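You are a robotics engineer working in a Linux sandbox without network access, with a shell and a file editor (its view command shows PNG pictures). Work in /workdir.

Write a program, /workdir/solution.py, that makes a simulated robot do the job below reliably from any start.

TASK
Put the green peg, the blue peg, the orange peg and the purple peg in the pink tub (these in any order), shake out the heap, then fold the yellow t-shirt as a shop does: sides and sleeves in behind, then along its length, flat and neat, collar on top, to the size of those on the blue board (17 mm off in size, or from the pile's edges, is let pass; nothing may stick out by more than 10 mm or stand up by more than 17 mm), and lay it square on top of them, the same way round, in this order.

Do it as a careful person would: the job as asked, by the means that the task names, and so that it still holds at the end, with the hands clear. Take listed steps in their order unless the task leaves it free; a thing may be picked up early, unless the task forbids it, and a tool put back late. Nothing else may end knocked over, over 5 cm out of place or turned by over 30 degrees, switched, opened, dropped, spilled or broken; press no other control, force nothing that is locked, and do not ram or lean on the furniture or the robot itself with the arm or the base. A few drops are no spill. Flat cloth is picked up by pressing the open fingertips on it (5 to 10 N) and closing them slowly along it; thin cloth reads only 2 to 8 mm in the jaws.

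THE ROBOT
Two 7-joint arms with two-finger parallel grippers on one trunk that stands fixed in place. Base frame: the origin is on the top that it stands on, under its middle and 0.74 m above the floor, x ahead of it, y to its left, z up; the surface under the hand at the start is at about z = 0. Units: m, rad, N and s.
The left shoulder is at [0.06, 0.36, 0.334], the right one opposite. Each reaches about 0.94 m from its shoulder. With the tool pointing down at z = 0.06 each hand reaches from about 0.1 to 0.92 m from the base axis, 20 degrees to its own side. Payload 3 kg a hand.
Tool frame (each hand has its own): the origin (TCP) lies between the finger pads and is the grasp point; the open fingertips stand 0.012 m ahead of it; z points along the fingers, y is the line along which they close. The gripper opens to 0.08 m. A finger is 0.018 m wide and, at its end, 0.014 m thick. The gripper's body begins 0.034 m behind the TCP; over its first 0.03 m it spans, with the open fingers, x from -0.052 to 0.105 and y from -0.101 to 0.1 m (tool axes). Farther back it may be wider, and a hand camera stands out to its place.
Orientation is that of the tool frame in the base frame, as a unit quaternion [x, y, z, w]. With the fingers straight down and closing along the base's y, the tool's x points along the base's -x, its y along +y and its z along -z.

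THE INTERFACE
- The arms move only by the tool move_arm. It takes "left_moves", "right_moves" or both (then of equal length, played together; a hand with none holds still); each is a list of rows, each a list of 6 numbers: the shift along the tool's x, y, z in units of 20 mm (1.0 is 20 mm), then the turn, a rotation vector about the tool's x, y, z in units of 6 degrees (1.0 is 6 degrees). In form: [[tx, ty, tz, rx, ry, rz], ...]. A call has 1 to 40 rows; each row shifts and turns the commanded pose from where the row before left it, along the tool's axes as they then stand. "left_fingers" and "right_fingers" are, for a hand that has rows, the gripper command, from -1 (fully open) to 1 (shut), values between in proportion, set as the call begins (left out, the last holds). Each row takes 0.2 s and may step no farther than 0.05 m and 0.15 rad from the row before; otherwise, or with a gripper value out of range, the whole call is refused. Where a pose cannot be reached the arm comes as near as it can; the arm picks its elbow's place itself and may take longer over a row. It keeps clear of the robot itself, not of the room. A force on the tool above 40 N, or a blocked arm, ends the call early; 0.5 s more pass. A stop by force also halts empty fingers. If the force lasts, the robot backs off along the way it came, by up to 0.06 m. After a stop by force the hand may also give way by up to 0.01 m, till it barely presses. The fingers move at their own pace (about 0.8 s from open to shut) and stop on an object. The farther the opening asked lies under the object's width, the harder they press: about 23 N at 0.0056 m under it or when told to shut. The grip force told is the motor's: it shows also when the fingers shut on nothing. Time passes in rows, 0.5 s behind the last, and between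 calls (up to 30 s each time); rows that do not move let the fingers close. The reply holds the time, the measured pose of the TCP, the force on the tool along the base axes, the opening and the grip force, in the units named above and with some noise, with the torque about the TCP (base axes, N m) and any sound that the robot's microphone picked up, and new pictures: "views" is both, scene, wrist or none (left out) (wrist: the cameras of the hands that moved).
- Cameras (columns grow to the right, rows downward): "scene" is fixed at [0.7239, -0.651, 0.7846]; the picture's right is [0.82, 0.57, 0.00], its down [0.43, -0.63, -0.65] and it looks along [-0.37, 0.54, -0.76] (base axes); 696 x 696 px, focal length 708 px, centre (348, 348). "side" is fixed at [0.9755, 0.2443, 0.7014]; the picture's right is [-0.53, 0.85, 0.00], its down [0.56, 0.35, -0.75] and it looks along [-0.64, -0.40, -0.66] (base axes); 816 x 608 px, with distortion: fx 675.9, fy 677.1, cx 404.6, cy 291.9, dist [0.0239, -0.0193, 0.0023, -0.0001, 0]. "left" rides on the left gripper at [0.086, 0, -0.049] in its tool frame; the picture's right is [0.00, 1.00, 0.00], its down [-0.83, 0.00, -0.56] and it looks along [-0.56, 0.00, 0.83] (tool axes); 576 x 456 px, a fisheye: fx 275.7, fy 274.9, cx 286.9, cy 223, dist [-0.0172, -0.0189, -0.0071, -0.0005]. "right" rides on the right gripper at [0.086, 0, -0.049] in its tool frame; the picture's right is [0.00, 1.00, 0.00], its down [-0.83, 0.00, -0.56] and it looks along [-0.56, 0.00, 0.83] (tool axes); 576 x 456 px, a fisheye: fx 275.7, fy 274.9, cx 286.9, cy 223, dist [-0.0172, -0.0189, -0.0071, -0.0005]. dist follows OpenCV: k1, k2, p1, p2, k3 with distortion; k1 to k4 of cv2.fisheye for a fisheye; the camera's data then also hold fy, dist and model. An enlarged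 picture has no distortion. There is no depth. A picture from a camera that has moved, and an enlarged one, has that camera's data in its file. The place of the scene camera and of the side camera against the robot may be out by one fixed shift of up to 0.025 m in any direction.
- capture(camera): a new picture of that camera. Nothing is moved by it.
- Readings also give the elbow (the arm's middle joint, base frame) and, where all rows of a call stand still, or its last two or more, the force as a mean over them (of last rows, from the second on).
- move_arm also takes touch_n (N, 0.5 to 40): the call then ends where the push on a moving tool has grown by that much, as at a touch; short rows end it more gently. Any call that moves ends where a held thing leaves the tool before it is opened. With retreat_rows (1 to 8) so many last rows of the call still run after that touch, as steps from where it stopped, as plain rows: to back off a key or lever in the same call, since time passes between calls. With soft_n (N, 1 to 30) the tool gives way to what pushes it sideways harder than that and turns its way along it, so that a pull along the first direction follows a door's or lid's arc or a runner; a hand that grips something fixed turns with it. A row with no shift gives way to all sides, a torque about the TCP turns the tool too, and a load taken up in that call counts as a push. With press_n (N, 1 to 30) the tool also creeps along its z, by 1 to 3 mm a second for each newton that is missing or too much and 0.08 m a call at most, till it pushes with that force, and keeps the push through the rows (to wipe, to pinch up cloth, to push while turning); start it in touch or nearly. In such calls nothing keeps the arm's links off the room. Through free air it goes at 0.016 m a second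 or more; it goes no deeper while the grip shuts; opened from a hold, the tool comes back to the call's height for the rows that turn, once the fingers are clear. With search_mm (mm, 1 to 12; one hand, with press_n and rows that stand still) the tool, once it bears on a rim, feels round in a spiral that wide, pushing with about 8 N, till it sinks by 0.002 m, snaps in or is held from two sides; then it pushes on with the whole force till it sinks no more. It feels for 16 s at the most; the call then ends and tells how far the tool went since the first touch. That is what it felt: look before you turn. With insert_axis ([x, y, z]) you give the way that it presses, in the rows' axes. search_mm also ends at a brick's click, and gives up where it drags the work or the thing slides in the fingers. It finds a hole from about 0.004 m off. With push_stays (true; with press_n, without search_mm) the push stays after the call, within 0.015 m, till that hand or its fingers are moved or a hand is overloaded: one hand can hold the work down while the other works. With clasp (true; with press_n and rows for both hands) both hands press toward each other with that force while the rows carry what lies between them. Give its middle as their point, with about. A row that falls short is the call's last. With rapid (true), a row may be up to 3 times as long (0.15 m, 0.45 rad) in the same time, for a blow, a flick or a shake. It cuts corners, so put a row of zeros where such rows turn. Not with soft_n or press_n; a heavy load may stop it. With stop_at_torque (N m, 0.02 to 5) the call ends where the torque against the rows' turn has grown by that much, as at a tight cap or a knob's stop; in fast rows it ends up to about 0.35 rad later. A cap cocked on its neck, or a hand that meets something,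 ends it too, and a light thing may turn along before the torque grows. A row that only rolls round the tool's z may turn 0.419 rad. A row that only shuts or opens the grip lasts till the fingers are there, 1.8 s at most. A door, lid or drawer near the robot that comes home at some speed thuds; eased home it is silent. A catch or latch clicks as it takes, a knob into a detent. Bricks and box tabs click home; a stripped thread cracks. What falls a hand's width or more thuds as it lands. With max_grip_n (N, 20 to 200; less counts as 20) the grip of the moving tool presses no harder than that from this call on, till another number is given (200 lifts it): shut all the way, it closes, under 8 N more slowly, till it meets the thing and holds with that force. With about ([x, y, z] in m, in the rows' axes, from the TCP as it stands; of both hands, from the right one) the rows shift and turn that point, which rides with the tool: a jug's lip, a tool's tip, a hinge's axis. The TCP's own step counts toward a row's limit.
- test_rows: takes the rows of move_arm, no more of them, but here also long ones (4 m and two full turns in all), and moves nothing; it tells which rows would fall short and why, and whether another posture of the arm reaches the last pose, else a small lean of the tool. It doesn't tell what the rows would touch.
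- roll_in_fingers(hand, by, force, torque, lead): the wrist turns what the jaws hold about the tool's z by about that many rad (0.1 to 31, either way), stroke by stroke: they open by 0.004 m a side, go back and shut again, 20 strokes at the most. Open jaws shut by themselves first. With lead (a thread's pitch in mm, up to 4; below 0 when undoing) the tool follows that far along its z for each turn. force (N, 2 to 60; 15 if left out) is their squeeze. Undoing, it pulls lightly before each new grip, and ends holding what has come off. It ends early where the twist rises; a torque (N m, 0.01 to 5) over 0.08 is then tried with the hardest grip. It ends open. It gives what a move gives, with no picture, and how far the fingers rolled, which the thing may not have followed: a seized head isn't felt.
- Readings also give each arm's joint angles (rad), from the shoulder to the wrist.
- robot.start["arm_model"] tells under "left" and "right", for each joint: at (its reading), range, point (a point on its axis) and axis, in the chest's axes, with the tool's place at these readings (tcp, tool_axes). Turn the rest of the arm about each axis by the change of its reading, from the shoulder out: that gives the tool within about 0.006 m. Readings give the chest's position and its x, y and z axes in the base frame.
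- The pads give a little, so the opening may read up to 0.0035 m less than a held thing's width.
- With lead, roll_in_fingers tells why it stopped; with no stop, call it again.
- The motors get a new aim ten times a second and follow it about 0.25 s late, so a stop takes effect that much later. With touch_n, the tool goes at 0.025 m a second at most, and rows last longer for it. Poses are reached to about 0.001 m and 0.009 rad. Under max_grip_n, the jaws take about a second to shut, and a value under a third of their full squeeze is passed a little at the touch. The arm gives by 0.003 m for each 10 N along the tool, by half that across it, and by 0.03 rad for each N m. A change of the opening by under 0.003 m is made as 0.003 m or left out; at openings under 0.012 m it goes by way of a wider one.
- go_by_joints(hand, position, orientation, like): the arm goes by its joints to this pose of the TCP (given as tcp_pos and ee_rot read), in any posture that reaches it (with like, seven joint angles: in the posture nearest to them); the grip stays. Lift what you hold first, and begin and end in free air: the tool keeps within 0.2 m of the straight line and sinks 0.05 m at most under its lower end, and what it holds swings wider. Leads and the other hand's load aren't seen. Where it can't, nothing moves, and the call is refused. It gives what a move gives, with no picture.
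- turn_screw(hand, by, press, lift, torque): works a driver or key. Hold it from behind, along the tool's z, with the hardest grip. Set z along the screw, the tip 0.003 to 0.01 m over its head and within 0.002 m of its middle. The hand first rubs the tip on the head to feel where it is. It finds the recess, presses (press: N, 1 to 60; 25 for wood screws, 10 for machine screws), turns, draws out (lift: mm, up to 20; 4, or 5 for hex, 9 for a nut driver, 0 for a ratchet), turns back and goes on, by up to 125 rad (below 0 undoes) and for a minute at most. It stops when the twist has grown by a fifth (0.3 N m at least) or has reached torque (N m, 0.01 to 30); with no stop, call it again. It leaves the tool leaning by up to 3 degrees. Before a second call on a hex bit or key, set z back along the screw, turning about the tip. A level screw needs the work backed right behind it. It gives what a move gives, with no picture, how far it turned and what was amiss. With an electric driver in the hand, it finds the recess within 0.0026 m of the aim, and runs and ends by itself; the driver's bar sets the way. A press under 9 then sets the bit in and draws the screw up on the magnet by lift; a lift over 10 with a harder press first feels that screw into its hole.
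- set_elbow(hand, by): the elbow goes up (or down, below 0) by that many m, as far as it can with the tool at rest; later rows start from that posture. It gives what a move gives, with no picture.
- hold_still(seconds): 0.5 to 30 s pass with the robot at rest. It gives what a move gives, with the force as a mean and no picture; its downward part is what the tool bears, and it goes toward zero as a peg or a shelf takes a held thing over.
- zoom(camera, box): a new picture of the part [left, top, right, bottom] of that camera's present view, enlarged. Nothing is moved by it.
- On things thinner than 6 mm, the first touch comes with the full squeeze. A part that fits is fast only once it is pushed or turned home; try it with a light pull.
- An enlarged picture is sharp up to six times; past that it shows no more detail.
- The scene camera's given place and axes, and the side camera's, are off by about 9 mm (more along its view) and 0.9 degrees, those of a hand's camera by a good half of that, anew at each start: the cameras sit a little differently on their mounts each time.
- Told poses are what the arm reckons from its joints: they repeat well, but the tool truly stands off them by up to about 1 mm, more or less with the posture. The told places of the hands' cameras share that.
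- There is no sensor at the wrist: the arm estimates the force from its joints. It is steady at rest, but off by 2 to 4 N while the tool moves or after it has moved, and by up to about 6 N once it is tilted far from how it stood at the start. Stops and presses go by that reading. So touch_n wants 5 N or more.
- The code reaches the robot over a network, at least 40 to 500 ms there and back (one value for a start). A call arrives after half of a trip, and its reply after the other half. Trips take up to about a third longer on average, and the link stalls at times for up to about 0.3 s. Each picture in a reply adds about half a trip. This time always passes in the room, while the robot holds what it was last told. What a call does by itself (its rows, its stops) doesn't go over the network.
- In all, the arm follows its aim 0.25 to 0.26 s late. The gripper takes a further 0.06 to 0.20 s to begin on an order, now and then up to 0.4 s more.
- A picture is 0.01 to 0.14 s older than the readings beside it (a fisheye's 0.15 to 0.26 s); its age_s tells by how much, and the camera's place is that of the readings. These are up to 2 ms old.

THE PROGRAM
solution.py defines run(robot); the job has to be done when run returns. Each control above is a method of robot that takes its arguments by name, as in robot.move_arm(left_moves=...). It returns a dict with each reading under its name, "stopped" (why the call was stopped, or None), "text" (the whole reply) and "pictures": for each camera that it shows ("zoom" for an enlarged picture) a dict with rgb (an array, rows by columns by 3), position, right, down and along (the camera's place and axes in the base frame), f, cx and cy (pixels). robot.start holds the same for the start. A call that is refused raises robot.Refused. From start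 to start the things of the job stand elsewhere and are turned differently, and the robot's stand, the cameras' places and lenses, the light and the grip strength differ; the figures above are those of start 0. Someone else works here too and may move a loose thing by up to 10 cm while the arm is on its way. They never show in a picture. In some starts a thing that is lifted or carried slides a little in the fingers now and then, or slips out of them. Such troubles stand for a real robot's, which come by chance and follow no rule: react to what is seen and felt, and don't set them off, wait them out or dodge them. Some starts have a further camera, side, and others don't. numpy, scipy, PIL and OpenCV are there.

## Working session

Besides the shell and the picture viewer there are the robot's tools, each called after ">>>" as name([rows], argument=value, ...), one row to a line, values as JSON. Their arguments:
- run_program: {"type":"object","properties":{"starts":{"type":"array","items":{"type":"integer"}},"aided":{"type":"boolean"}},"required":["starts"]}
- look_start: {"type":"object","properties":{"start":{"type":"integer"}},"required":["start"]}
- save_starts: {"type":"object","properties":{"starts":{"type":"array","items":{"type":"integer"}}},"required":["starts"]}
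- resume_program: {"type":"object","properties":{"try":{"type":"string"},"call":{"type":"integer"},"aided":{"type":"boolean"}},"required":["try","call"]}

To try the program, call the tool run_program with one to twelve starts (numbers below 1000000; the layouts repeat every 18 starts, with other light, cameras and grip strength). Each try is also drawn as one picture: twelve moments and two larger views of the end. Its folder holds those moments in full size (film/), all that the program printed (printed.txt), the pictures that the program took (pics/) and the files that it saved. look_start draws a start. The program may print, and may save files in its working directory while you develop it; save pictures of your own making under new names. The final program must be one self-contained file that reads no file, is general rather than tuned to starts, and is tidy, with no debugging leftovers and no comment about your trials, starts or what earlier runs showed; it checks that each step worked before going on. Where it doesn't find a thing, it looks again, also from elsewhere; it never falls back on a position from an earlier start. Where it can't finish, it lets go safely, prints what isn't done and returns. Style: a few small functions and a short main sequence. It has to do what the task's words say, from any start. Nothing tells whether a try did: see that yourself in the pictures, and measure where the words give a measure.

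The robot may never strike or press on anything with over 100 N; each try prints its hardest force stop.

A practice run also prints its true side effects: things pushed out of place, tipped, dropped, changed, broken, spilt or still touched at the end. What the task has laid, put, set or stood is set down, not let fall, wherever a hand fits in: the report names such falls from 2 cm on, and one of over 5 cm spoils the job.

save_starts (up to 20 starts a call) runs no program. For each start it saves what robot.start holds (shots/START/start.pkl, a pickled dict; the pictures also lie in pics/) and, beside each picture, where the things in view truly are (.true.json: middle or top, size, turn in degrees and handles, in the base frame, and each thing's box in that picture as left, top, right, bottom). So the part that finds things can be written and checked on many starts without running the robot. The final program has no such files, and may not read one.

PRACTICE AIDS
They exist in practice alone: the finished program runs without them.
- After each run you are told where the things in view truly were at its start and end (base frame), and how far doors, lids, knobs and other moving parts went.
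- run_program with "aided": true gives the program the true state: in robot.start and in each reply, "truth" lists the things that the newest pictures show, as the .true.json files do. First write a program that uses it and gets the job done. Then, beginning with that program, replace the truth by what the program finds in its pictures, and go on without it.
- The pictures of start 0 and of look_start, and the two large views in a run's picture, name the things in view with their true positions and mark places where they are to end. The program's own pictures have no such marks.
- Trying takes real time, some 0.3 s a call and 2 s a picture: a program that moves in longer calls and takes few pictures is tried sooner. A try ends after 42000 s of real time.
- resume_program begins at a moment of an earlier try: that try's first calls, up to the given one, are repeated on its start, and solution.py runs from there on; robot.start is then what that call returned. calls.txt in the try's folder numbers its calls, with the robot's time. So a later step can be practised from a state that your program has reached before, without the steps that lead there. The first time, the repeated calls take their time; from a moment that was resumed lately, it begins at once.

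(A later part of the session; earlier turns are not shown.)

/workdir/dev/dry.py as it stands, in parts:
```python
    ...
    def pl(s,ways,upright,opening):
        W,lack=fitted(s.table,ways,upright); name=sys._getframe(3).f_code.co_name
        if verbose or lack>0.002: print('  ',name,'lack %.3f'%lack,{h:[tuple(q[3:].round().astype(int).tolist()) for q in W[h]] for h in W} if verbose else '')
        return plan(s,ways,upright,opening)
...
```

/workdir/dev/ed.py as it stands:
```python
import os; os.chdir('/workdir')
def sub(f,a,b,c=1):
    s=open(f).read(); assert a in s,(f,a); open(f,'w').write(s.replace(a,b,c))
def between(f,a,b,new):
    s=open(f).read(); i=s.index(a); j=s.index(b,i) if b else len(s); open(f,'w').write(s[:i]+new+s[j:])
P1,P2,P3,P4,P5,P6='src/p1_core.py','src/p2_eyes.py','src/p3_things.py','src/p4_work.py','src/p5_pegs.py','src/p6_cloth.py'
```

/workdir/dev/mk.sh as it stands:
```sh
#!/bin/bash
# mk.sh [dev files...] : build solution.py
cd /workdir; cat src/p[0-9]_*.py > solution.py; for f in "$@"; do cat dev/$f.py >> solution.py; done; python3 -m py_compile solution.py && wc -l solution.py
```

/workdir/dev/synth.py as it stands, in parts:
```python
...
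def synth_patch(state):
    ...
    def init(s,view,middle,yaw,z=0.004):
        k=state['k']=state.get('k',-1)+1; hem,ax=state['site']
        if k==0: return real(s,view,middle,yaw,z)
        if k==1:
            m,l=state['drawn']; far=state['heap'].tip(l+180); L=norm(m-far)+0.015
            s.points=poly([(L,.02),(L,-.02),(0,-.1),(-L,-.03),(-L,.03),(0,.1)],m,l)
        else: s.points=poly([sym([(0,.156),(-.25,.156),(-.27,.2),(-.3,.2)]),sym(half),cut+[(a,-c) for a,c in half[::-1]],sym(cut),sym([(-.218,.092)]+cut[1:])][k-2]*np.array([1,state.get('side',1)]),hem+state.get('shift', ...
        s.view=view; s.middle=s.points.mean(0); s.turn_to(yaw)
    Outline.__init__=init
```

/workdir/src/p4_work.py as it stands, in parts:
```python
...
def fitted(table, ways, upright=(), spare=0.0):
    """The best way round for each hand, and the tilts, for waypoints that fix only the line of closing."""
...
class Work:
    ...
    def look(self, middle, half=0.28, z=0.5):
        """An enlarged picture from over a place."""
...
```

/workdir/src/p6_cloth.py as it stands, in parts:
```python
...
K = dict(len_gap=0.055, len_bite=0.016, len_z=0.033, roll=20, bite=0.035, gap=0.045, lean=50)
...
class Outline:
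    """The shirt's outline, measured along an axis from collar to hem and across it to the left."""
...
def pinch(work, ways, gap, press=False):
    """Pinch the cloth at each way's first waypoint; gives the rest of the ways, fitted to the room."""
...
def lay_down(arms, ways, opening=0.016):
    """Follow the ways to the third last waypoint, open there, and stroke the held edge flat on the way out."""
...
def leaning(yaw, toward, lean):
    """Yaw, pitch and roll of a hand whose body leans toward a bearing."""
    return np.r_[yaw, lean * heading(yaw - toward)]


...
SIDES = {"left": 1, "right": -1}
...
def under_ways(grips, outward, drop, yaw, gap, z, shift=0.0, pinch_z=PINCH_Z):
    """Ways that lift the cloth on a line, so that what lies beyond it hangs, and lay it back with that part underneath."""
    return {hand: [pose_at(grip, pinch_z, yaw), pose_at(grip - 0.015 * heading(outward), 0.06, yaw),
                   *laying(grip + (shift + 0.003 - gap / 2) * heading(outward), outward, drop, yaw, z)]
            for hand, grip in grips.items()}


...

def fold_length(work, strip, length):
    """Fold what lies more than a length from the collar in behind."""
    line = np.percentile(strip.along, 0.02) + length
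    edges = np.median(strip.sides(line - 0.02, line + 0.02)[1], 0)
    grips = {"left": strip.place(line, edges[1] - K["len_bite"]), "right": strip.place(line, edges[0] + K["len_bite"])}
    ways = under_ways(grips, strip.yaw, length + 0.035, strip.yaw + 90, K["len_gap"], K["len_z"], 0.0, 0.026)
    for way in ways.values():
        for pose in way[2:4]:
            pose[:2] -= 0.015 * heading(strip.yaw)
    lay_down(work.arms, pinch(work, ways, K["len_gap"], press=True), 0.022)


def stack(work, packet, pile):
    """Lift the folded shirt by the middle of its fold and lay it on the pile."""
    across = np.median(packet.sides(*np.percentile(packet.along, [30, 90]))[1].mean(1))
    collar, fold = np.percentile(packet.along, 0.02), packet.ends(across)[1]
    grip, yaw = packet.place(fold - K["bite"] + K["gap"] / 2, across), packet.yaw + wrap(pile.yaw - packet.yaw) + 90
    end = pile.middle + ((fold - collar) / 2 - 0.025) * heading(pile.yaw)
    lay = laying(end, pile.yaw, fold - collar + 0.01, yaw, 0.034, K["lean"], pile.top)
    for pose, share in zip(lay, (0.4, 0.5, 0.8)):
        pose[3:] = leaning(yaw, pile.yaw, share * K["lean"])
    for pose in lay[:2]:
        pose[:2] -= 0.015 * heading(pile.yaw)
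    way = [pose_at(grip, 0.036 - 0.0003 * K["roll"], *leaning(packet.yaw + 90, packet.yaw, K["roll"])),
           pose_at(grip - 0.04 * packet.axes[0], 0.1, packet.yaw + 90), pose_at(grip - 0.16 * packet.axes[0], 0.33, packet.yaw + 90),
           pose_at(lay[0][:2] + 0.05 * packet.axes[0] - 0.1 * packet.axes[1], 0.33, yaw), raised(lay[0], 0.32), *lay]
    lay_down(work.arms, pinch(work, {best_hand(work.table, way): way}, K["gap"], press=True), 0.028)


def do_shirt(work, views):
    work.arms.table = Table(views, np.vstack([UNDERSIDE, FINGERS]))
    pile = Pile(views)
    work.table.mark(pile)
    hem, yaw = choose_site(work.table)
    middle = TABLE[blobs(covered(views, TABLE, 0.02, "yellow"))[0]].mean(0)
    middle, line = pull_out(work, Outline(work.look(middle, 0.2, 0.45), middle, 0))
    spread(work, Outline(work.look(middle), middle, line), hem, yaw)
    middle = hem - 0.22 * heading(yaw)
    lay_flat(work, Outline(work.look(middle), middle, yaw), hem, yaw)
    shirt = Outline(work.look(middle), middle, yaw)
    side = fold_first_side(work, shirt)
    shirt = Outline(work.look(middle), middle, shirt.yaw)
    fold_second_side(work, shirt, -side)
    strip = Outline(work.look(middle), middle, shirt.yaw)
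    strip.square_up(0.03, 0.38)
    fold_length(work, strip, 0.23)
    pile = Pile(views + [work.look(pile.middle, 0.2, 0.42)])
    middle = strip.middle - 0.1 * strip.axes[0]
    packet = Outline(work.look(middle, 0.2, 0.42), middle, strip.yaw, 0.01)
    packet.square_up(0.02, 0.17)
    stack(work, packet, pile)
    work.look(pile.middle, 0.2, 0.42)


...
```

```bash
cd /workdir; PYTHONPATH=dev python3 - <<'E'
from ed import *
between(P6,'''    ways = under_ways(grips, strip.yaw, length''','def stack(','''    options = []
    for shift in (0.01, 0.06, 0.11, 0.16):
        ways = under_ways(grips, strip.yaw, length + 0.035, strip.yaw + 90, K["len_gap"], K["len_z"], shift, 0.026)
        for hand, side in SIDES.items():
            ways[hand] = np.array(ways[hand]) + np.r_[0, 0, 0, 0, leaning(strip.yaw + 90, strip.yaw + 90 * side, 17)[1:]]
            ways[hand][2:4, :2] -= 0.015 * strip.axes[0]
        options.append((fitted(work.table, ways, (0,))[1] + 0.01 * shift, ways))
        if options[-1][0] < 0.006:
            break
    lay_down(work.arms, pinch(work, min(options, key=lambda option: option[0])[1], K["len_gap"], press=True), 0.022)


''')
sub(P6,'''def fold_length(work, strip, length):
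    """Fold what lies more than a length from the collar in behind."""''','''def fold_length(work, strip, length):
    """Fold what lies more than a length from the collar in behind, farther out where the arms need that."""''')
sub(P6,"middle = strip.middle - 0.1 * strip.axes[0]\n    packet = Outline(work.look(middle, 0.2, 0.42)","packet = Outline(work.look(middle, 0.2, 0.42)")
sub(P6,"    fold_length(work, strip, 0.23)\n","    middle = fold_length(work, strip, 0.23)\n")
sub(P6,'''    lay_down(work.arms, pinch(work, min(options, key=lambda option: option[0])[1], K["len_gap"], press=True), 0.022)
''','''    ways = min(options, key=lambda option: option[0])[1]
    lay_down(work.arms, pinch(work, ways, K["len_gap"], press=True), 0.022)
    return np.mean([way[-3, :2] for way in ways.values()], 0) - 0.09 * strip.axes[0]
''')
sub('dev/synth.py',"        s.view=view;","        if k==5: s.points=s.points-s.points.mean(0)+middle\n        s.view=view;".replace('k==5','k==6'))
sub('dev/dry.py',"if verbose or lack>0.002","if verbose or lack>0.004")
E
cat > dev/x2.py <<'E'
MAIN = None
VARIANTS = {144: dict(len_gap=.055, len_bite=.016, len_z=.033, roll=20, bite=.035, gap=.045, lean=50),
            146: dict(len_gap=.045, len_bite=.012, len_z=.033, roll=0, bite=.03, gap=.045, lean=50),
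            147: dict(len_gap=.055, len_bite=.012, len_z=.03, roll=20, bite=.045, gap=.055, lean=50),
            149: dict(len_gap=.045, len_bite=.016, len_z=.036, roll=0, bite=.062, gap=.055, lean=25),
            150: dict(len_gap=.055, len_bite=.02, len_z=.033, roll=12, bite=.025, gap=.04, lean=50),
            153: dict(len_gap=.04, len_bite=.016, len_z=.03, roll=22, bite=.028, gap=.036, lean=25)}
E
cd dev; (python3 dry.py 0 3 5 > o1.txt 2>&1 &  python3 dry.py 2 6 9 > o2.txt 2>&1; wait); cat o1.txt o2.txt | sed 's/, /,/g' | cut -c1-330
```

```text
0 
   first side 1 shift 0.000
   calls 66 time 180
3 
   first side 1 shift 0.020
   calls 66 time 184
5 
   !! 13 spread do_shirt right (np.float64(-0.005),0,1,[0.25,-0.25,0.11,81.94,20.0,5.0])
   first side 1 shift 0.000
   calls 67 time 184
2 
   first side 1 shift 0.000
   calls 66 time 178
6 
   first side 1 shift 0.000
   calls 66 time 180
9 
   first side 1 shift 0.000
   calls 66 time 180
```

```bash
cd /workdir; dev/mk.sh log x2
```

```text
1090 solution.py
```

>>> run_program(starts=[144,146,147,149,150,153], aided=true)

```text
start 144: the program ran to its end; ended at 163 s after 62 calls; force stops 1, the hardest at 49 N; side effects: ts shirt is still touched; picture: runs/012_start144/film.png
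truly, at the start (base frame, m): green peg middle [0.622, 0.008, 0.009], turned 157.0 degrees; tub top [0.553, -0.319, 0.004], turned 114.0 degrees; blue peg middle [0.556, 0.096, 0.009], turned 135.0 degrees; orange peg middle [0.479, 0.177, 0.009], turned 149.0 degrees; purple peg middle [0.545, -0.037, 0.009], turned -84.0 degrees; yellow t-shirt middle [0.464, -0.528, 0.032], its own corners (two of the hem, then the upper outer ends) [[0.522, -0.473, 0.001], [0.471, -0.526, 0.001], [0.362, -0.484, 0.001], [0.555, -0.551, 0.001]], the middle of its top edge [0.385, -0.565, 0.005], 21% lying open; pink tub middle [0.553, -0.319, 0.028], turned 114.0 degrees; washing basin middle [0.765, -0.215, 0.03], turned 133.0 degrees
truly, at the end (base frame, m): green peg middle [0.529, -0.313, 0.013], turned 68.0 degrees; tub top [0.553, -0.319, 0.004], turned 114.0 degrees; blue peg middle [0.564, -0.326, 0.013], turned 68.0 degrees; orange peg middle [0.549, -0.34, 0.03], turned 154.0 degrees; purple peg middle [0.557, -0.305, 0.03], turned -22.0 degrees; yellow t-shirt middle [0.463, -0.527, 0.031], its own corners (two of the hem, then the upper outer ends) [[0.522, -0.473, 0.001], [0.471, -0.526, 0.001], [0.362, -0.5, 0.001], [0.555, -0.551, 0.001]], the middle of its top edge [0.384, -0.564, 0.005], 20% lying open; pink tub middle [0.553, -0.319, 0.028], turned 114.0 degrees
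STOP 62 Trouble('a move was stopped: stopped in row 2 (right hand): the force on the tool passed its limit at 49 N (the readings are from after the stop); the commanded pose is now the measured one') ['do_shirt', 'pull_out', 'pinch', 'shut', 'play']
calls 62 real 1092

start 146: the program ran to its end; ended at 247 s after 93 calls; force stops 0; side effects: ts shirt is still touched; picture: runs/012_start146/film.png
truly, at the start (base frame, m): green peg middle [0.625, 0.03, 0.009], turned 109.0 degrees; tub top [0.584, -0.331, 0.004], turned 142.0 degrees; blue peg middle [0.423, -0.004, 0.009], turned -14.0 degrees; orange peg middle [0.475, 0.162, 0.009], turned 157.0 degrees; purple peg middle [0.534, -0.005, 0.009], turned 109.0 degrees; yellow t-shirt middle [0.521, -0.531, 0.032], its own corners (two of the hem, then the upper outer ends) [[0.567, -0.466, 0.001], [0.527, -0.528, 0.001], [0.412, -0.508, 0.001], [0.615, -0.536, 0.001]], the middle of its top edge [0.45, -0.583, 0.005], 20% lying open; pink tub middle [0.584, -0.331, 0.028], turned 142.0 degrees; washing basin middle [0.795, -0.237, 0.03], turned 134.0 degrees; folded white t-shirt middle [0.23, 0.206, 0.039], turned 126.0 degrees
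truly, at the end (base frame, m): green peg middle [0.562, -0.337, 0.013], turned 98.0 degrees; tub top [0.584, -0.331, 0.004], turned 142.0 degrees; blue peg middle [0.598, -0.33, 0.013], turned -83.0 degrees; orange peg middle [0.588, -0.349, 0.03], turned -173.0 degrees; purple peg middle [0.576, -0.313, 0.03], turned 7.0 degrees; yellow t-shirt middle [0.404, -0.107, 0.275], its own corners (two of the hem, then the upper outer ends) [[0.51, -0.193, 0.46], [0.304, 0.032, 0.483], [0.259, 0.013, 0.139], [0.508, -0.2, 0.19]], the middle of its top edge [0.422, -0.132, 0.076], 15% lying open
STOP 93 Trouble("the cloth isn't in the fingers") ['do_shirt', 'lay_flat', 'shake', 'check_hold']
calls 93 real 3109

start 147: the program ran to its end; ended at 258 s after 92 calls; force stops 0; side effects: ts basin is still touched; ts shirt is still touched; picture: runs/012_start147/film.png
truly, at the start (base frame, m): green peg middle [0.543, -0.052, 0.009], turned 146.0 degrees; tub top [0.489, -0.373, 0.004], turned 153.0 degrees; blue peg middle [0.47, 0.006, 0.009], turned 152.0 degrees; orange peg middle [0.388, 0.094, 0.009], turned 28.0 degrees; purple peg middle [0.477, -0.124, 0.009], turned 151.0 degrees; yellow t-shirt middle [0.453, -0.627, 0.032], its own corners (two of the hem, then the upper outer ends) [[0.504, -0.566, 0.001], [0.46, -0.625, 0.001], [0.347, -0.595, 0.001], [0.546, -0.64, 0.001]], the middle of its top edge [0.378, -0.672, 0.005], 21% lying open; pink tub middle [0.489, -0.373, 0.028], turned 153.0 degrees; washing basin middle [0.679, -0.221, 0.03], turned 135.0 degrees
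truly, at the end (base frame, m): green peg middle [0.472, -0.377, 0.013], turned 107.0 degrees; tub top [0.489, -0.373, 0.004], turned 153.0 degrees; blue peg middle [0.504, -0.371, 0.013], turned 108.0 degrees; orange peg middle [0.492, -0.391, 0.03], turned 16.0 degrees; purple peg middle [0.481, -0.36, 0.03], turned -161.0 degrees; yellow t-shirt middle [0.377, -0.077, 0.012], its own corners (two of the hem, then the upper outer ends) [[0.602, -0.042, 0.002], [0.37, 0.149, 0.011], [0.192, -0.008, 0.018], [0.461, -0.279, 0.021]], the middle of its top edge [0.378, -0.082, 0.002], 59% lying open; washing basin middle [0.672, -0.222, 0.03], turned 136.0 degrees; pink tub middle [0.489, -0.373, 0.028], turned 153.0 degrees; folded red t-shirt middle [0.172, 0.154, 0.018], turned 116.0 degrees; laundry board middle [0.172, 0.154, 0.004], turned 118.0 degrees; folded white t-shirt middle [0.168, 0.155, 0.039], turned 119.0 degrees; cat puzzle base middle [0.329, -0.081, -0.347], turned 135.0 degrees; brown carton back bottom flap middle [0.575, -0.249, -0.357], turned to 0.0 degrees (shut 90.0, open 0.0)
truly, parts that move: brown carton back bottom flap turns from 90 (shut) to 0 (open) degrees: 0 at the start, 0 to 0 on the way, 0 at the end; brown carton front bottom flap turns from 90 (shut) to 0 (open) degrees: 0 at the start, 0 to 0 on the way, 0 at the end; brown carton left bottom flap turns from 90 (shut) to 0 (open) degrees: 0 at the start, 0 to 0 on the way, 0 at the end
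STOP 92 Trouble("the cloth isn't in the fingers") ['do_shirt', 'lay_flat', 'pinch', 'check_hold']
calls 92 real 3039

start 149: the program ran to its end; ended at 353 s after 98 calls; force stops 0; side effects: ts peg2 is still touched; ts shirt is still touched; picture: runs/012_start149/film.png
truly, at the start (base frame, m): green peg middle [0.662, 0.051, 0.009], turned -7.0 degrees; tub top [0.366, -0.13, 0.004], turned 103.0 degrees; blue peg middle [0.653, 0.137, 0.009], turned 80.0 degrees; orange peg middle [0.647, 0.281, 0.009], turned 115.0 degrees; purple peg middle [0.489, 0.083, 0.009], turned 91.0 degrees; yellow t-shirt middle [0.194, -0.167, 0.032], its own corners (two of the hem, then the upper outer ends) [[0.274, -0.162, 0.001], [0.201, -0.17, 0.001], [0.144, -0.068, 0.001], [0.25, -0.244, 0.001]], the middle of its top edge [0.11, -0.145, 0.005], 21% lying open; washing basin middle [0.584, -0.163, 0.03], turned 97.0 degrees; pink tub middle [0.366, -0.13, 0.028], turned 103.0 degrees; folded white t-shirt middle [0.543, 0.566, 0.039], turned 73.0 degrees; folded red t-shirt middle [0.545, 0.562, 0.018], turned 71.0 degrees; laundry board middle [0.545, 0.562, 0.004], turned 72.0 degrees
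truly, at the end (base frame, m): green peg middle [0.662, 0.051, 0.009], turned -7.0 degrees; tub top [0.366, -0.13, 0.004], turned 103.0 degrees; blue peg middle [0.653, 0.137, 0.009], turned 80.0 degrees; orange peg middle [0.65, 0.281, 0.008], turned 115.0 degrees; purple peg middle [0.489, 0.083, 0.009], turned 91.0 degrees; yellow t-shirt middle [0.431, 0.235, 0.011], its own corners (two of the hem, then the upper outer ends) [[0.61, 0.1, 0.005], [0.558, 0.39, 0.009], [0.367, 0.415, 0.009], [0.333, 0.04, 0.021]], the middle of its top edge [0.439, 0.234, 0.002], 58% lying open; washing basin middle [0.584, -0.163, 0.03], turned 97.0 degrees; folded red t-shirt middle [0.545, 0.562, 0.018], turned 71.0 degrees; laundry board middle [0.545, 0.562, 0.004], turned 72.0 degrees; pink tub middle [0.366, -0.13, 0.028], turned 103.0 degrees; folded white t-shirt middle [0.543, 0.566, 0.039], turned 73.0 degrees
Looking again: something is in the way of the green peg.
Looking again: something is in the way of the green peg.
Looking again: something is in the way of the green peg.
Looking again: something is in the way of the green peg.
Looking again: something is in the way of the green peg.
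STOP 98 Trouble('a place is out of reach') ['do_shirt', 'lay_flat', 'pinch', 'follow', 'play']
calls 98 real 2986

start 150: the program ran to its end; ended at 422 s after 114 calls; force stops 0; side effects: none; picture: runs/012_start150/film.png
truly, at the start (base frame, m): green peg middle [0.616, 0.001, 0.009], turned -47.0 degrees; tub top [0.553, -0.306, 0.004], turned 157.0 degrees; blue peg middle [0.559, 0.077, 0.009], turned 140.0 degrees; orange peg middle [0.482, 0.179, 0.009], turned 121.0 degrees; purple peg middle [0.516, -0.062, 0.009], turned -93.0 degrees; yellow t-shirt middle [0.525, -0.53, 0.032], its own corners (two of the hem, then the upper outer ends) [[0.579, -0.472, 0.001], [0.532, -0.528, 0.001], [0.421, -0.493, 0.001], [0.618, -0.548, 0.001]], the middle of its top edge [0.448, -0.572, 0.005], 21% lying open; pink tub middle [0.553, -0.306, 0.028], turned 157.0 degrees; washing basin middle [0.736, -0.202, 0.03], turned 133.0 degrees
truly, at the end (base frame, m): green peg middle [0.54, -0.287, 0.013], turned 20.0 degrees; tub top [0.553, -0.306, 0.004], turned 157.0 degrees; blue peg middle [0.556, -0.32, 0.013], turned -159.0 degrees; orange peg middle [0.482, 0.179, 0.009], turned 121.0 degrees; purple peg middle [0.516, -0.062, 0.009], turned -93.0 degrees; yellow t-shirt middle [0.393, -0.042, 0.011], its own corners (two of the hem, then the upper outer ends) [[0.623, -0.009, 0.002], [0.373, 0.169, 0.012], [0.204, 0.037, 0.012], [0.47, -0.243, 0.02]], the middle of its top edge [0.397, -0.043, 0.002], 59% lying open; folded white t-shirt middle [0.264, 0.242, 0.039], turned 138.0 degrees; folded red t-shirt middle [0.267, 0.24, 0.018], turned 135.0 degrees; laundry board middle [0.268, 0.242, 0.004], turned 136.0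 degrees; washing basin middle [0.736, -0.202, 0.03], turned 133.0 degrees; pink tub middle [0.553, -0.306, 0.028], turned 157.0 degrees
truly, parts that move: brown carton back bottom flap turns from 90 (shut) to 0 (open) degrees: 0 at the start, 0 to 0 on the way, 0 at the end
Looking again: the orange peg has gone from its place.
Looking again: the orange peg has gone from its place.
Looking again: the orange peg has gone from its place.
Looking again: the orange peg has gone from its place.
Looking again: the orange peg has gone from its place.
STOP 114 Trouble('there is no room for the hands') ['do_shirt', 'lay_flat', 'pinch', 'plan_logged', 'approach']
calls 114 real 3586

start 153: the program ran to its end; ended at 411 s after 149 calls; force stops 0; side effects: ts shirt is still touched; picture: runs/012_start153/film.png
truly, at the start (base frame, m): green peg middle [0.625, 0.013, 0.009], turned 131.0 degrees; tub top [0.568, -0.315, 0.004], turned 124.0 degrees; blue peg middle [0.534, 0.085, 0.009], turned 171.0 degrees; orange peg middle [0.48, 0.149, 0.009], turned 146.0 degrees; purple peg middle [0.496, -0.135, 0.009], turned 49.0 degrees; yellow t-shirt middle [0.499, -0.551, 0.032], its own corners (two of the hem, then the upper outer ends) [[0.536, -0.481, 0.001], [0.505, -0.548, 0.001], [0.388, -0.543, 0.001], [0.593, -0.544, 0.001]], the middle of its top edge [0.436, -0.612, 0.005], 21% lying open; pink tub middle [0.568, -0.315, 0.028], turned 124.0 degrees; washing basin middle [0.729, -0.18, 0.03], turned 139.0 degrees; folded white t-shirt middle [0.259, 0.276, 0.039], turned 139.0 degrees; folded red t-shirt middle [0.262, 0.273, 0.018], turned 136.0 degrees
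truly, at the end (base frame, m): green peg middle [0.545, -0.311, 0.013], turned 80.0 degrees; tub top [0.568, -0.315, 0.004], turned 124.0 degrees; blue peg middle [0.581, -0.316, 0.013], turned 78.0 degrees; orange peg middle [0.565, -0.332, 0.03], turned 168.0 degrees; purple peg middle [0.567, -0.296, 0.03], turned -12.0 degrees; yellow t-shirt middle [0.251, 0.28, 0.072], its own corners (two of the hem, then the upper outer ends) [[0.227, 0.224, 0.052], [0.174, 0.26, 0.053], [0.216, 0.236, 0.055], [0.208, 0.223, 0.07]], the middle of its top edge [0.167, 0.193, 0.075], 25% lying open; folded white t-shirt middle [0.259, 0.276, 0.039], turned 139.0 degrees; folded red t-shirt middle [0.262, 0.273, 0.018], turned 136.0 degrees; laundry board middle [0.263, 0.276, 0.004], turned 137.0 degrees
calls 149 real 5609
```

```bash
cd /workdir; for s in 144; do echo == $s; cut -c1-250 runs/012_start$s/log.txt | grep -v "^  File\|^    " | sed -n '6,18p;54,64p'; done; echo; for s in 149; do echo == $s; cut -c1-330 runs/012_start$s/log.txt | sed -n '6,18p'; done
```

```text
== 144
5 move_arm put_pegs_away/survey/travel/play t=19.4 real=87  | l15 [0.4398, 0.3262, 0.3842] [-90, 12, 0] F[-0.5, 0.0, -0.5] g0.08 0.2 el[-0.03, 0.37, 0.65] | r15 [0.5956, -0.1598, 0.3455] [-180, 20, 0] F[0.1, -0.2, 0.5] g0.08 0.0 el[0.11, -0.34, 0.66]
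6 move_arm take_peg/go/travel/play t=45.2 real=246  | l18 [0.3005, 0.66, 0.3195] [0, 0, 0] F[-2.3, 0.7, -3.1] g0.04 0.1 el[-0.03, 0.34, 0.65] | r18 [0.6221, 0.0099, 0.0909] [157, 0, 0] F[0.0, -0.7, -0.3] g0.04 0.0 el[0.28, -0.21, 0.53]
7 move_arm put_peg/take_peg/follow/play t=46.5 real=252  | r3 [0.6202, 0.0079, 0.0397] [156, 0, 0] F[0.7, -1.2, 0.9] g0.04 0.0 el[0.29, -0.2, 0.5]
8 move_arm put_peg/take_peg/follow/play t=47.9 real=258  | r1 [0.6185, 0.0084, 0.0185] [156, 0, 0] F[1.2, -1.4, -0.1] g0.04 0.1 el[0.3, -0.2, 0.49]
9 move_arm put_peg/take_peg/shut/play t=49.3 real=265  | r2 [0.6185, 0.0084, 0.0185] [156, 0, 0] F[1.3, -1.3, -0.1] g0.0166 34.0 el[0.3, -0.2, 0.49]
10 move_arm put_peg/take_peg/follow/play t=50.4 real=271  | r2 [0.6197, 0.0067, 0.1101] [157, 0, 0] F[0.8, -0.4, 0.0] g0.0166 33.8 el[0.27, -0.22, 0.54]
11 move_arm put_peg/tub_under/follow/play t=53.4 real=292  | r12 [0.573, -0.2535, 0.16] [71, 0, 0] F[0.2, -1.5, 0.7] g0.0166 33.6 el[0.2, -0.3, 0.63]
12 move_arm put_peg/tub_under/follow/play t=55.0 real=303  | r5 [0.5846, -0.2251, 0.3199] [70, 0, 0] F[-0.7, -1.2, 0.0] g0.0166 33.9 el[0.14, -0.34, 0.65]
13 move_arm put_peg/tub_under/follow/play t=56.5 real=312  | r4 [0.5611, -0.292, 0.4198] [71, 0, 0] F[1.0, 0.1, 0.8] g0.0166 34.3 el[0.09, -0.38, 0.66]
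14 move_arm put_pegs_away/put_peg/follow/play t=58.7 real=325  | r8 [0.5358, -0.3125, 0.08] [69, 0, 0] F[-1.2, 0.9, 0.9] g0.0166 34.4 el[0.22, -0.3, 0.61]
15 move_arm put_pegs_away/put_peg/follow/play t=61.3 real=340  | r2 [0.5345, -0.3127, 0.0302] [69, 0, 0] F[-0.8, -1.1, 0.2] g0.0166 34.3 el[0.26, -0.29, 0.58]
16 move_arm put_pegs_away/put_peg/follow/play t=62.2 real=346  | r1 [0.5343, -0.3127, 0.0296] [69, 0, 0] F[-1.0, -0.9, -0.5] g0.0246 0.1 el[0.26, -0.29, 0.58]
17 move_arm put_pegs_away/put_peg/follow/play t=63.4 real=354  | r3 [0.5352, -0.3143, 0.1503] [69, 0, 0] F[-0.1, 1.2, 0.0] g0.0246 0.0 el[0.17, -0.33, 0.64]
53 move_arm put_pegs_away/put_peg/follow/play t=129.3 real=822  | r3 [0.5571, -0.3049, 0.1498] [158, 0, 0] F[0.4, 1.4, 0.3] g0.0246 0.0 el[0.19, -0.32, 0.63]
54 move_arm put_pegs_away/survey/travel/play t=135.7 real=861  | l29 [0.5206, -0.0153, 0.2896] [-30, 15, 0] F[-0.5, 2.0, 0.1] g0.04 0.0 el[0.22, 0.27, 0.6] | r29 [0.3884, -0.4807, 0.3726] [-20, 22, 0] F[1.5, 0.6, 0.3] g0.0246 0.0 el[0.0, -0.4, 0.65]
55 move_arm put_pegs_away/survey/travel/play t=139.8 real=888  | l17 [0.4787, 0.5417, 0.4218] [20, 22, 0] F[2.0, 0.7, -0.8] g0.04 0.1 el[0.11, 0.39, 0.66] | r17 [0.5224, 0.0349, 0.2917] [30, 15, 0] F[0.0, -0.9, -0.6] g0.0246 0.1 el[0.21, -0.24, 0.6]
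56 move_arm put_pegs_away/survey/travel/play t=143.2 real=910  | l14 [0.4274, 0.2196, 0.6272] [0, 18, 0] F[0.6, -0.2, -2.0] g0.04 0.1 el[0.08, 0.34, 0.66] | r14 [0.4251, -0.3, 0.6275] [0, 18, 0] F[-1.4, 0.0, 1.8] g0.0246 0.1 el[0.07, -0.38, 0.66]
57 move_arm look/go/travel/play t=154.9 real=967  | l15 [0.299, 0.6591, 0.3192] [0, 0, 0] F[-1.4, 0.7, 0.0] g0.04 0.0 el[-0.05, 0.36, 0.64] | r15 [0.5448, -0.5774, 0.3703] [-24, 22, 0] F[-1.2, -1.3, 0.9] g0.0246 0.0 el[0.19, -0.39, 0.63]
58 zoom do_shirt/look_saved/look t=None real=970 
59 move_arm approach/go/travel/play t=158.4 real=984  | l11 [0.2995, 0.6605, 0.3205] [0, 0, 0] F[-0.8, 2.7, -1.6] g0.0499 0.1 el[-0.05, 0.36, 0.64] | r11 [0.3544, -0.4988, 0.1145] [-9, 0, 0] F[-0.3, -0.7, 0.5] g0.0497 0.1 el[0.08, -0.41, 0.66]
60 test_rows pinch/plan_logged/approach/shortfall t=None real=984 
   PLAN lack -0.000
61 move_arm pull_out/pinch/follow/play t=160.3 real=1008  | r5 [0.3551, -0.4988, 0.0146] [-9, 0, 0] F[-0.5, 0.2, 4.3] g0.0497 0.0 el[0.23, -0.4, 0.61]
62 move_arm pull_out/pinch/shut/play t=162.6 real=1092 stopped in row 2 (right hand): the force on the tool passed its limit at 49 N (the readings are from after the stop); the commanded pose is now the measured one | r2 [0.3547, -0.4989, 0.0146] [-9

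== 149
5 move_arm put_pegs_away/survey/travel/play t=21.2 real=86  | l15 [0.4394, 0.3254, 0.3848] [-90, 12, 0] F[1.3, -0.6, 0.3] g0.0799 0.1 el[-0.03, 0.34, 0.65] | r15 [0.5957, -0.1595, 0.344] [-180, 20, 0] F[0.7, 1.1, -1.5] g0.0799 0.1 el[0.12, -0.34, 0.66]
6 move_arm take_peg/go/travel/play t=49.6 real=226  | l30 [0.2992, 0.6597, 0.3193] [0, 0, 0] F[0.7, -1.1, 0.2] g0.04 0.1 el[-0.02, 0.32, 0.65] | r30 [0.6642, 0.0517, 0.0904] [-8, 0, 0] F[0.2, 1.2, 1.0] g0.04 0.0 el[0.28, -0.16, 0.47]
7 move_arm put_peg/take_peg/follow/play t=51.4 real=233  | r3 [0.6612, 0.0507, 0.0398] [-7, 0, 0] F[0.4, -0.8, 2.3] g0.04 0.0 el[0.29, -0.15, 0.44]
8 move_arm put_peg/take_peg/follow/play t=52.8 real=238  | r1 [0.662, 0.0515, 0.028] [-7, 0, 0] F[1.3, -0.5, 1.7] g0.04 0.1 el[0.29, -0.15, 0.44]
9 move_arm put_pegs_away/let_go/follow/play t=53.7 real=242  | l1 [0.2991, 0.6598, 0.3194] [0, 0, 0] F[0.6, -1.0, 0.0] g0.04 0.0 el[-0.02, 0.32, 0.65]
10 move_arm put_pegs_away/let_go/follow/play t=54.7 real=245  | l1 [0.2991, 0.6598, 0.3193] [0, 0, 0] F[0.6, -1.0, 0.1] g0.04 0.1 el[-0.02, 0.32, 0.65]
11 move_arm put_pegs_away/let_go/follow/play t=55.6 real=250  | r1 [0.6623, 0.0513, 0.0285] [-7, 0, 0] F[0.9, -0.5, 1.9] g0.04 0.1 el[0.29, -0.15, 0.44]
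12 move_arm put_pegs_away/let_go/follow/play t=57.0 real=255  | r3 [0.6617, 0.0508, 0.1497] [-7, 0, 0] F[-0.8, 1.2, 1.0] g0.04 0.0 el[0.26, -0.17, 0.5]
13 move_arm put_pegs_away/survey/travel/play t=63.5 real=284  | l29 [0.4391, 0.3256, 0.384] [-90, 12, 0] F[0.2, 0.5, -0.3] g0.04 0.1 el[-0.03, 0.34, 0.65] | r29 [0.596, -0.1598, 0.3447] [180, 20, 0] F[0.9, -0.6, -0.5] g0.04 0.1 el[0.12, -0.34, 0.66]
14 move_arm put_pegs_away/survey/travel/play t=67.5 real=302  | l15 [0.5565, 0.12, 0.3439] [-180, 20, 0] F[-0.3, 0.8, -0.8] g0.04 0.1 el[0.09, 0.34, 0.66] | r15 [0.4608, -0.4339, 0.3478] [90, 18, 0] F[-0.5, 1.2, 0.9] g0.04 0.1 el[-0.0, -0.39, 0.65]
15 move_arm put_pegs_away/survey/travel/play t=73.1 real=321  | l23 [0.52, -0.0149, 0.2911] [-30, 15, 0] F[1.6, -0.2, 0.1] g0.04 0.0 el[0.21, 0.26, 0.61] | r23 [0.3882, -0.4811, 0.3722] [-20, 22, 0] F[-0.3, 0.2, 0.7] g0.04 0.0 el[0.01, -0.37, 0.66]
16 move_arm put_pegs_away/survey/travel/play t=77.5 real=341  | l17 [0.4772, 0.5401, 0.4238] [20, 22, 0] F[1.3, -0.7, -0.5] g0.04 0.1 el[0.11, 0.39, 0.66] | r17 [0.5204, 0.0351, 0.2887] [30, 15, 0] F[1.6, 0.4, 2.3] g0.04 0.0 el[0.23, -0.26, 0.6]
17 move_arm put_pegs_away/survey/travel/play t=81.3 real=364  | l14 [0.4275, 0.22, 0.627] [0, 18, 0] F[1.9, -0.2, 0.6] g0.04 0.0 el[0.08, 0.35, 0.66] | r14 [0.4285, -0.2992, 0.6276] [0, 18, 0] F[0.9, 1.4, 1.6] g0.04 0.1 el[0.07, -0.36, 0.66]
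```

```bash
cd /workdir; for s in 146 147 149 150; do echo == $s; grep -v "SHIRT\|^  File\|^    [a-z~^]\|times; it" runs/012_start$s/log.txt | tail -11 | sed 's/, /,/g' | cut -c1-420; done
```

```text
== 146
       left [[0.425,0.135,0.114,-58,0,0],[0.425,0.135,0.014,-58,5,0],[0.324,0.071,0.25,-58,0,0],[0.305,0.021,0.5,-50,0,0],[0.131,-0.125,0.47,-50,0,0],[0.288,0.006,0.265,-50,0,0],[0.445,0.138,0.06,-50,0,0],[0.473,0.162,0.023,-50,0,-25],[0.508,0.191,0.023,-50,0,-25],[0.508,0.191,0.12,-50,0,0]]
       right [[0.636,-0.085,0.114,-58,0,0],[0.636,-0.085,0.014,-58,0,0],[0.535,-0.149,0.25,-58,0,0],[0.499,-0.211,0.5,-50,0,0],[0.325,-0.357,0.47,-50,0,0],[0.482,-0.225,0.265,-50,0,0],[0.639,-0.093,0.06,-50,0,0],[0.667,-0.069,0.023,-50,0,-25],[0.702,-0.04,0.023,-50,0,-15],[0.702,-0.04,0.12,-50,0,0]]
89 move_arm lay_flat/pinch/follow/play t=236.7 real=2821  | l5 [0.4254,0.1358,0.0154] [-58,5,0] F[-0.3,0.0,4.8] g0.0444 0.1 el[0.23,0.25,0.59] | r5 [0.6373,-0.0833,0.015] [-58,0,0] F[-1.1,-2.3,5.0] g0.0447 0.5 el[0.28,-0.18,0.49]
90 move_arm lay_flat/pinch/shut/play t=238.4 real=2877  | l2 [0.4257,0.1357,0.0153] [-58,5,0] F[0.6,-1.2,5.2] g0.0043 2.6 el[0.23,0.25,0.59] | r2 [0.6375,-0.0827,0.015] [-58,0,0] F[-2.2,-1.9,9.0] g0.0043 2.4 el[0.28,-0.18,0.49]
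91 move_arm lay_flat/pinch/shut/play t=239.8 real=2926  | l2 [0.4256,0.1354,0.0154] [-58,5,0] F[1.4,0.0,5.4] g0.002 20.4 el[0.23,0.25,0.59] | r2 [0.6371,-0.083,0.0151] [-57,0,0] F[-0.7,-0.2,6.7] g0.0017 20.9 el[0.28,-0.18,0.49]
92 move_arm do_shirt/lay_flat/follow/play t=244.0 real=3041  | l12 [0.3037,0.0201,0.4971] [-50,0,0] F[0.8,-0.8,-1.3] g0.002 20.8 el[0.01,0.4,0.65] | r12 [0.4954,-0.2082,0.4971] [-50,-1,0] F[0.9,0.3,-0.6] g0.0014 20.2 el[0.07,-0.43,0.65]
93 move_arm do_shirt/lay_flat/shake/play t=246.6 real=3109  | l8 [0.3038,0.02,0.4976] [-50,0,0] F[1.5,-0.9,0.1] g0.002 20.4 el[0.01,0.4,0.66] | r8 [0.496,-0.2081,0.4981] [-50,0,0] F[-0.3,-2.1,-0.7] g0.0014 20.6 el[0.07,-0.43,0.65]
Traceback (most recent call last):
<run_path>.Trouble: the cloth isn't in the fingers

== 147
90 test_rows pinch/plan_logged/approach/shortfall t=None real=2955 
       ['every row is in reach']
   PLAN lack 0.053
       left [[0.483,0.057,0.114,-75,-15,0],[0.483,0.057,0.014,-75,-20,0],[0.367,0.026,0.25,-75,-20,0],[0.295,-0.035,0.5,-45,-20,0],[0.135,-0.196,0.47,-45,-20,0],[0.28,-0.051,0.265,-45,-20,0],[0.425,0.094,0.06,-45,-20,0],[0.451,0.121,0.023,-45,-20,-25],[0.483,0.152,0.023,-45,-15,-25],[0.483,0.152,0.12,-45,-15,0]]
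       right [[0.559,-0.12,0.114,-75,5,0],[0.559,-0.12,0.014,-75,0,0],[0.443,-0.151,0.25,-75,0,0],[0.429,-0.169,0.5,-45,5,0],[0.268,-0.329,0.47,-45,5,0],[0.413,-0.184,0.265,-45,5,0],[0.558,-0.039,0.06,-45,5,0],[0.585,-0.013,0.023,-45,5,-25],[0.616,0.019,0.023,-45,10,-15],[0.616,0.019,0.12,-45,10,0]]
91 move_arm lay_flat/pinch/follow/play t=255.3 real=2984  | l5 [0.4825,0.0564,0.0168] [-75,-20,0] F[-0.6,2.1,4.4] g0.0452 0.2 el[0.29,0.29,0.55] | r5 [0.5595,-0.1196,0.072] [-75,0,1] F[1.3,-2.2,16.0] g0.0441 0.2 el[0.14,-0.09,0.49]
92 move_arm lay_flat/pinch/shut/play t=257.0 real=3039  | l2 [0.4823,0.056,0.0168] [-75,-20,0] F[-1.6,1.3,5.1] g0.0 11.7 el[0.29,0.29,0.55] | r2 [0.5601,-0.1194,0.0723] [-75,0,0] F[1.2,-0.8,19.7] g0.0 18.1 el[0.14,-0.09,0.49]
Traceback (most recent call last):
<run_path>.Trouble: the cloth isn't in the fingers

== 149
96 move_arm approach/go/travel/play t=350.6 real=2951  | l19 [0.601,0.304,0.1143] [-112,0,0] F[0.0,0.2,-0.8] g0.0464 0.0 el[0.24,0.35,0.6] | r19 [0.5508,0.0672,0.1121] [67,0,0] F[0.3,1.6,0.6] g0.0462 0.1 el[0.15,-0.1,0.5]
97 test_rows pinch/plan_logged/approach/shortfall t=None real=2956 
       ['every row is in reach']
   PLAN lack 0.000
       left [[0.602,0.304,0.114,-113,0,0],[0.602,0.304,0.014,-113,0,0],[0.491,0.351,0.25,-113,0,0],[0.418,0.348,0.5,-95,0,0],[0.192,0.368,0.47,-95,0,0],[0.396,0.35,0.265,-95,0,0],[0.601,0.332,0.06,-95,0,0],[0.638,0.329,0.023,-95,0,-25],[0.682,0.325,0.023,-95,0,-25],[0.682,0.325,0.12,-95,0,0]]
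       right [[0.55,0.068,0.114,67,0,0],[0.55,0.068,0.014,67,10,0],[0.439,0.114,0.25,67,0,0],[0.397,0.109,0.5,85,0,0],[0.171,0.129,0.47,85,0,0],[0.376,0.111,0.265,85,0,0],[0.58,0.093,0.06,85,0,0],[0.617,0.09,0.023,85,5,5],[0.661,0.086,0.023,85,5,-5],[0.661,0.086,0.12,85,0,0]]
98 move_arm lay_flat/pinch/follow/play t=353.1 real=2986  | l5 [0.6054,0.3035,0.0279] [-113,0,2] F[-8.9,-0.4,31.4] g0.0454 0.0 el[0.3,0.35,0.56] | r5 [0.5498,0.0678,0.0162] [67,10,0] F[0.8,0.8,2.5] g0.0462 0.5 el[0.18,-0.07,0.43]
Traceback (most recent call last):
<run_path>.Trouble: a place is out of reach

== 150
111 move_arm approach/go/travel/play t=414.6 real=3547  | l5 [0.3821,0.1732,0.1142] [-42,0,0] F[-0.1,-0.7,0.1] g0.045 0.1 el[0.13,0.33,0.65] | r5 [0.6175,-0.0042,0.1138] [-42,0,0] F[-0.3,1.1,0.1] g0.046 0.2 el[0.15,-0.05,0.4]
112 test_rows pinch/plan_logged/approach/shortfall t=None real=3551 
       ['left hand would fall short: row 2 (row 2: the arm would meet the other arm; short by 0.031 m and 0.052 rad; another posture of the arm reaches the last pose)']
113 move_arm approach/go/travel/play t=421.6 real=3581  | l25 [0.3814,0.1728,0.1132] [-42,0,0] F[0.0,-0.2,-1.1] g0.045 0.0 el[0.13,0.33,0.65] | r25 [0.6182,-0.0046,0.1135] [138,0,0] F[-2.0,1.1,1.2] g0.046 0.1 el[0.17,-0.08,0.46]
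114 test_rows pinch/plan_logged/approach/shortfall t=None real=3586 
       ['left hand would fall short: row 2 (row 2: the arm would meet the other arm; short by 0.011 m and 0.017 rad; another posture of the arm reaches the last pose)','right hand would fall short: row 3 (row 3: the arm would meet the other arm; short by 0.256 m and 0.157 rad; another posture of the arm reaches the last pose)']
Traceback (most recent call last):
<run_path>.Trouble: there is no room for the hands
```

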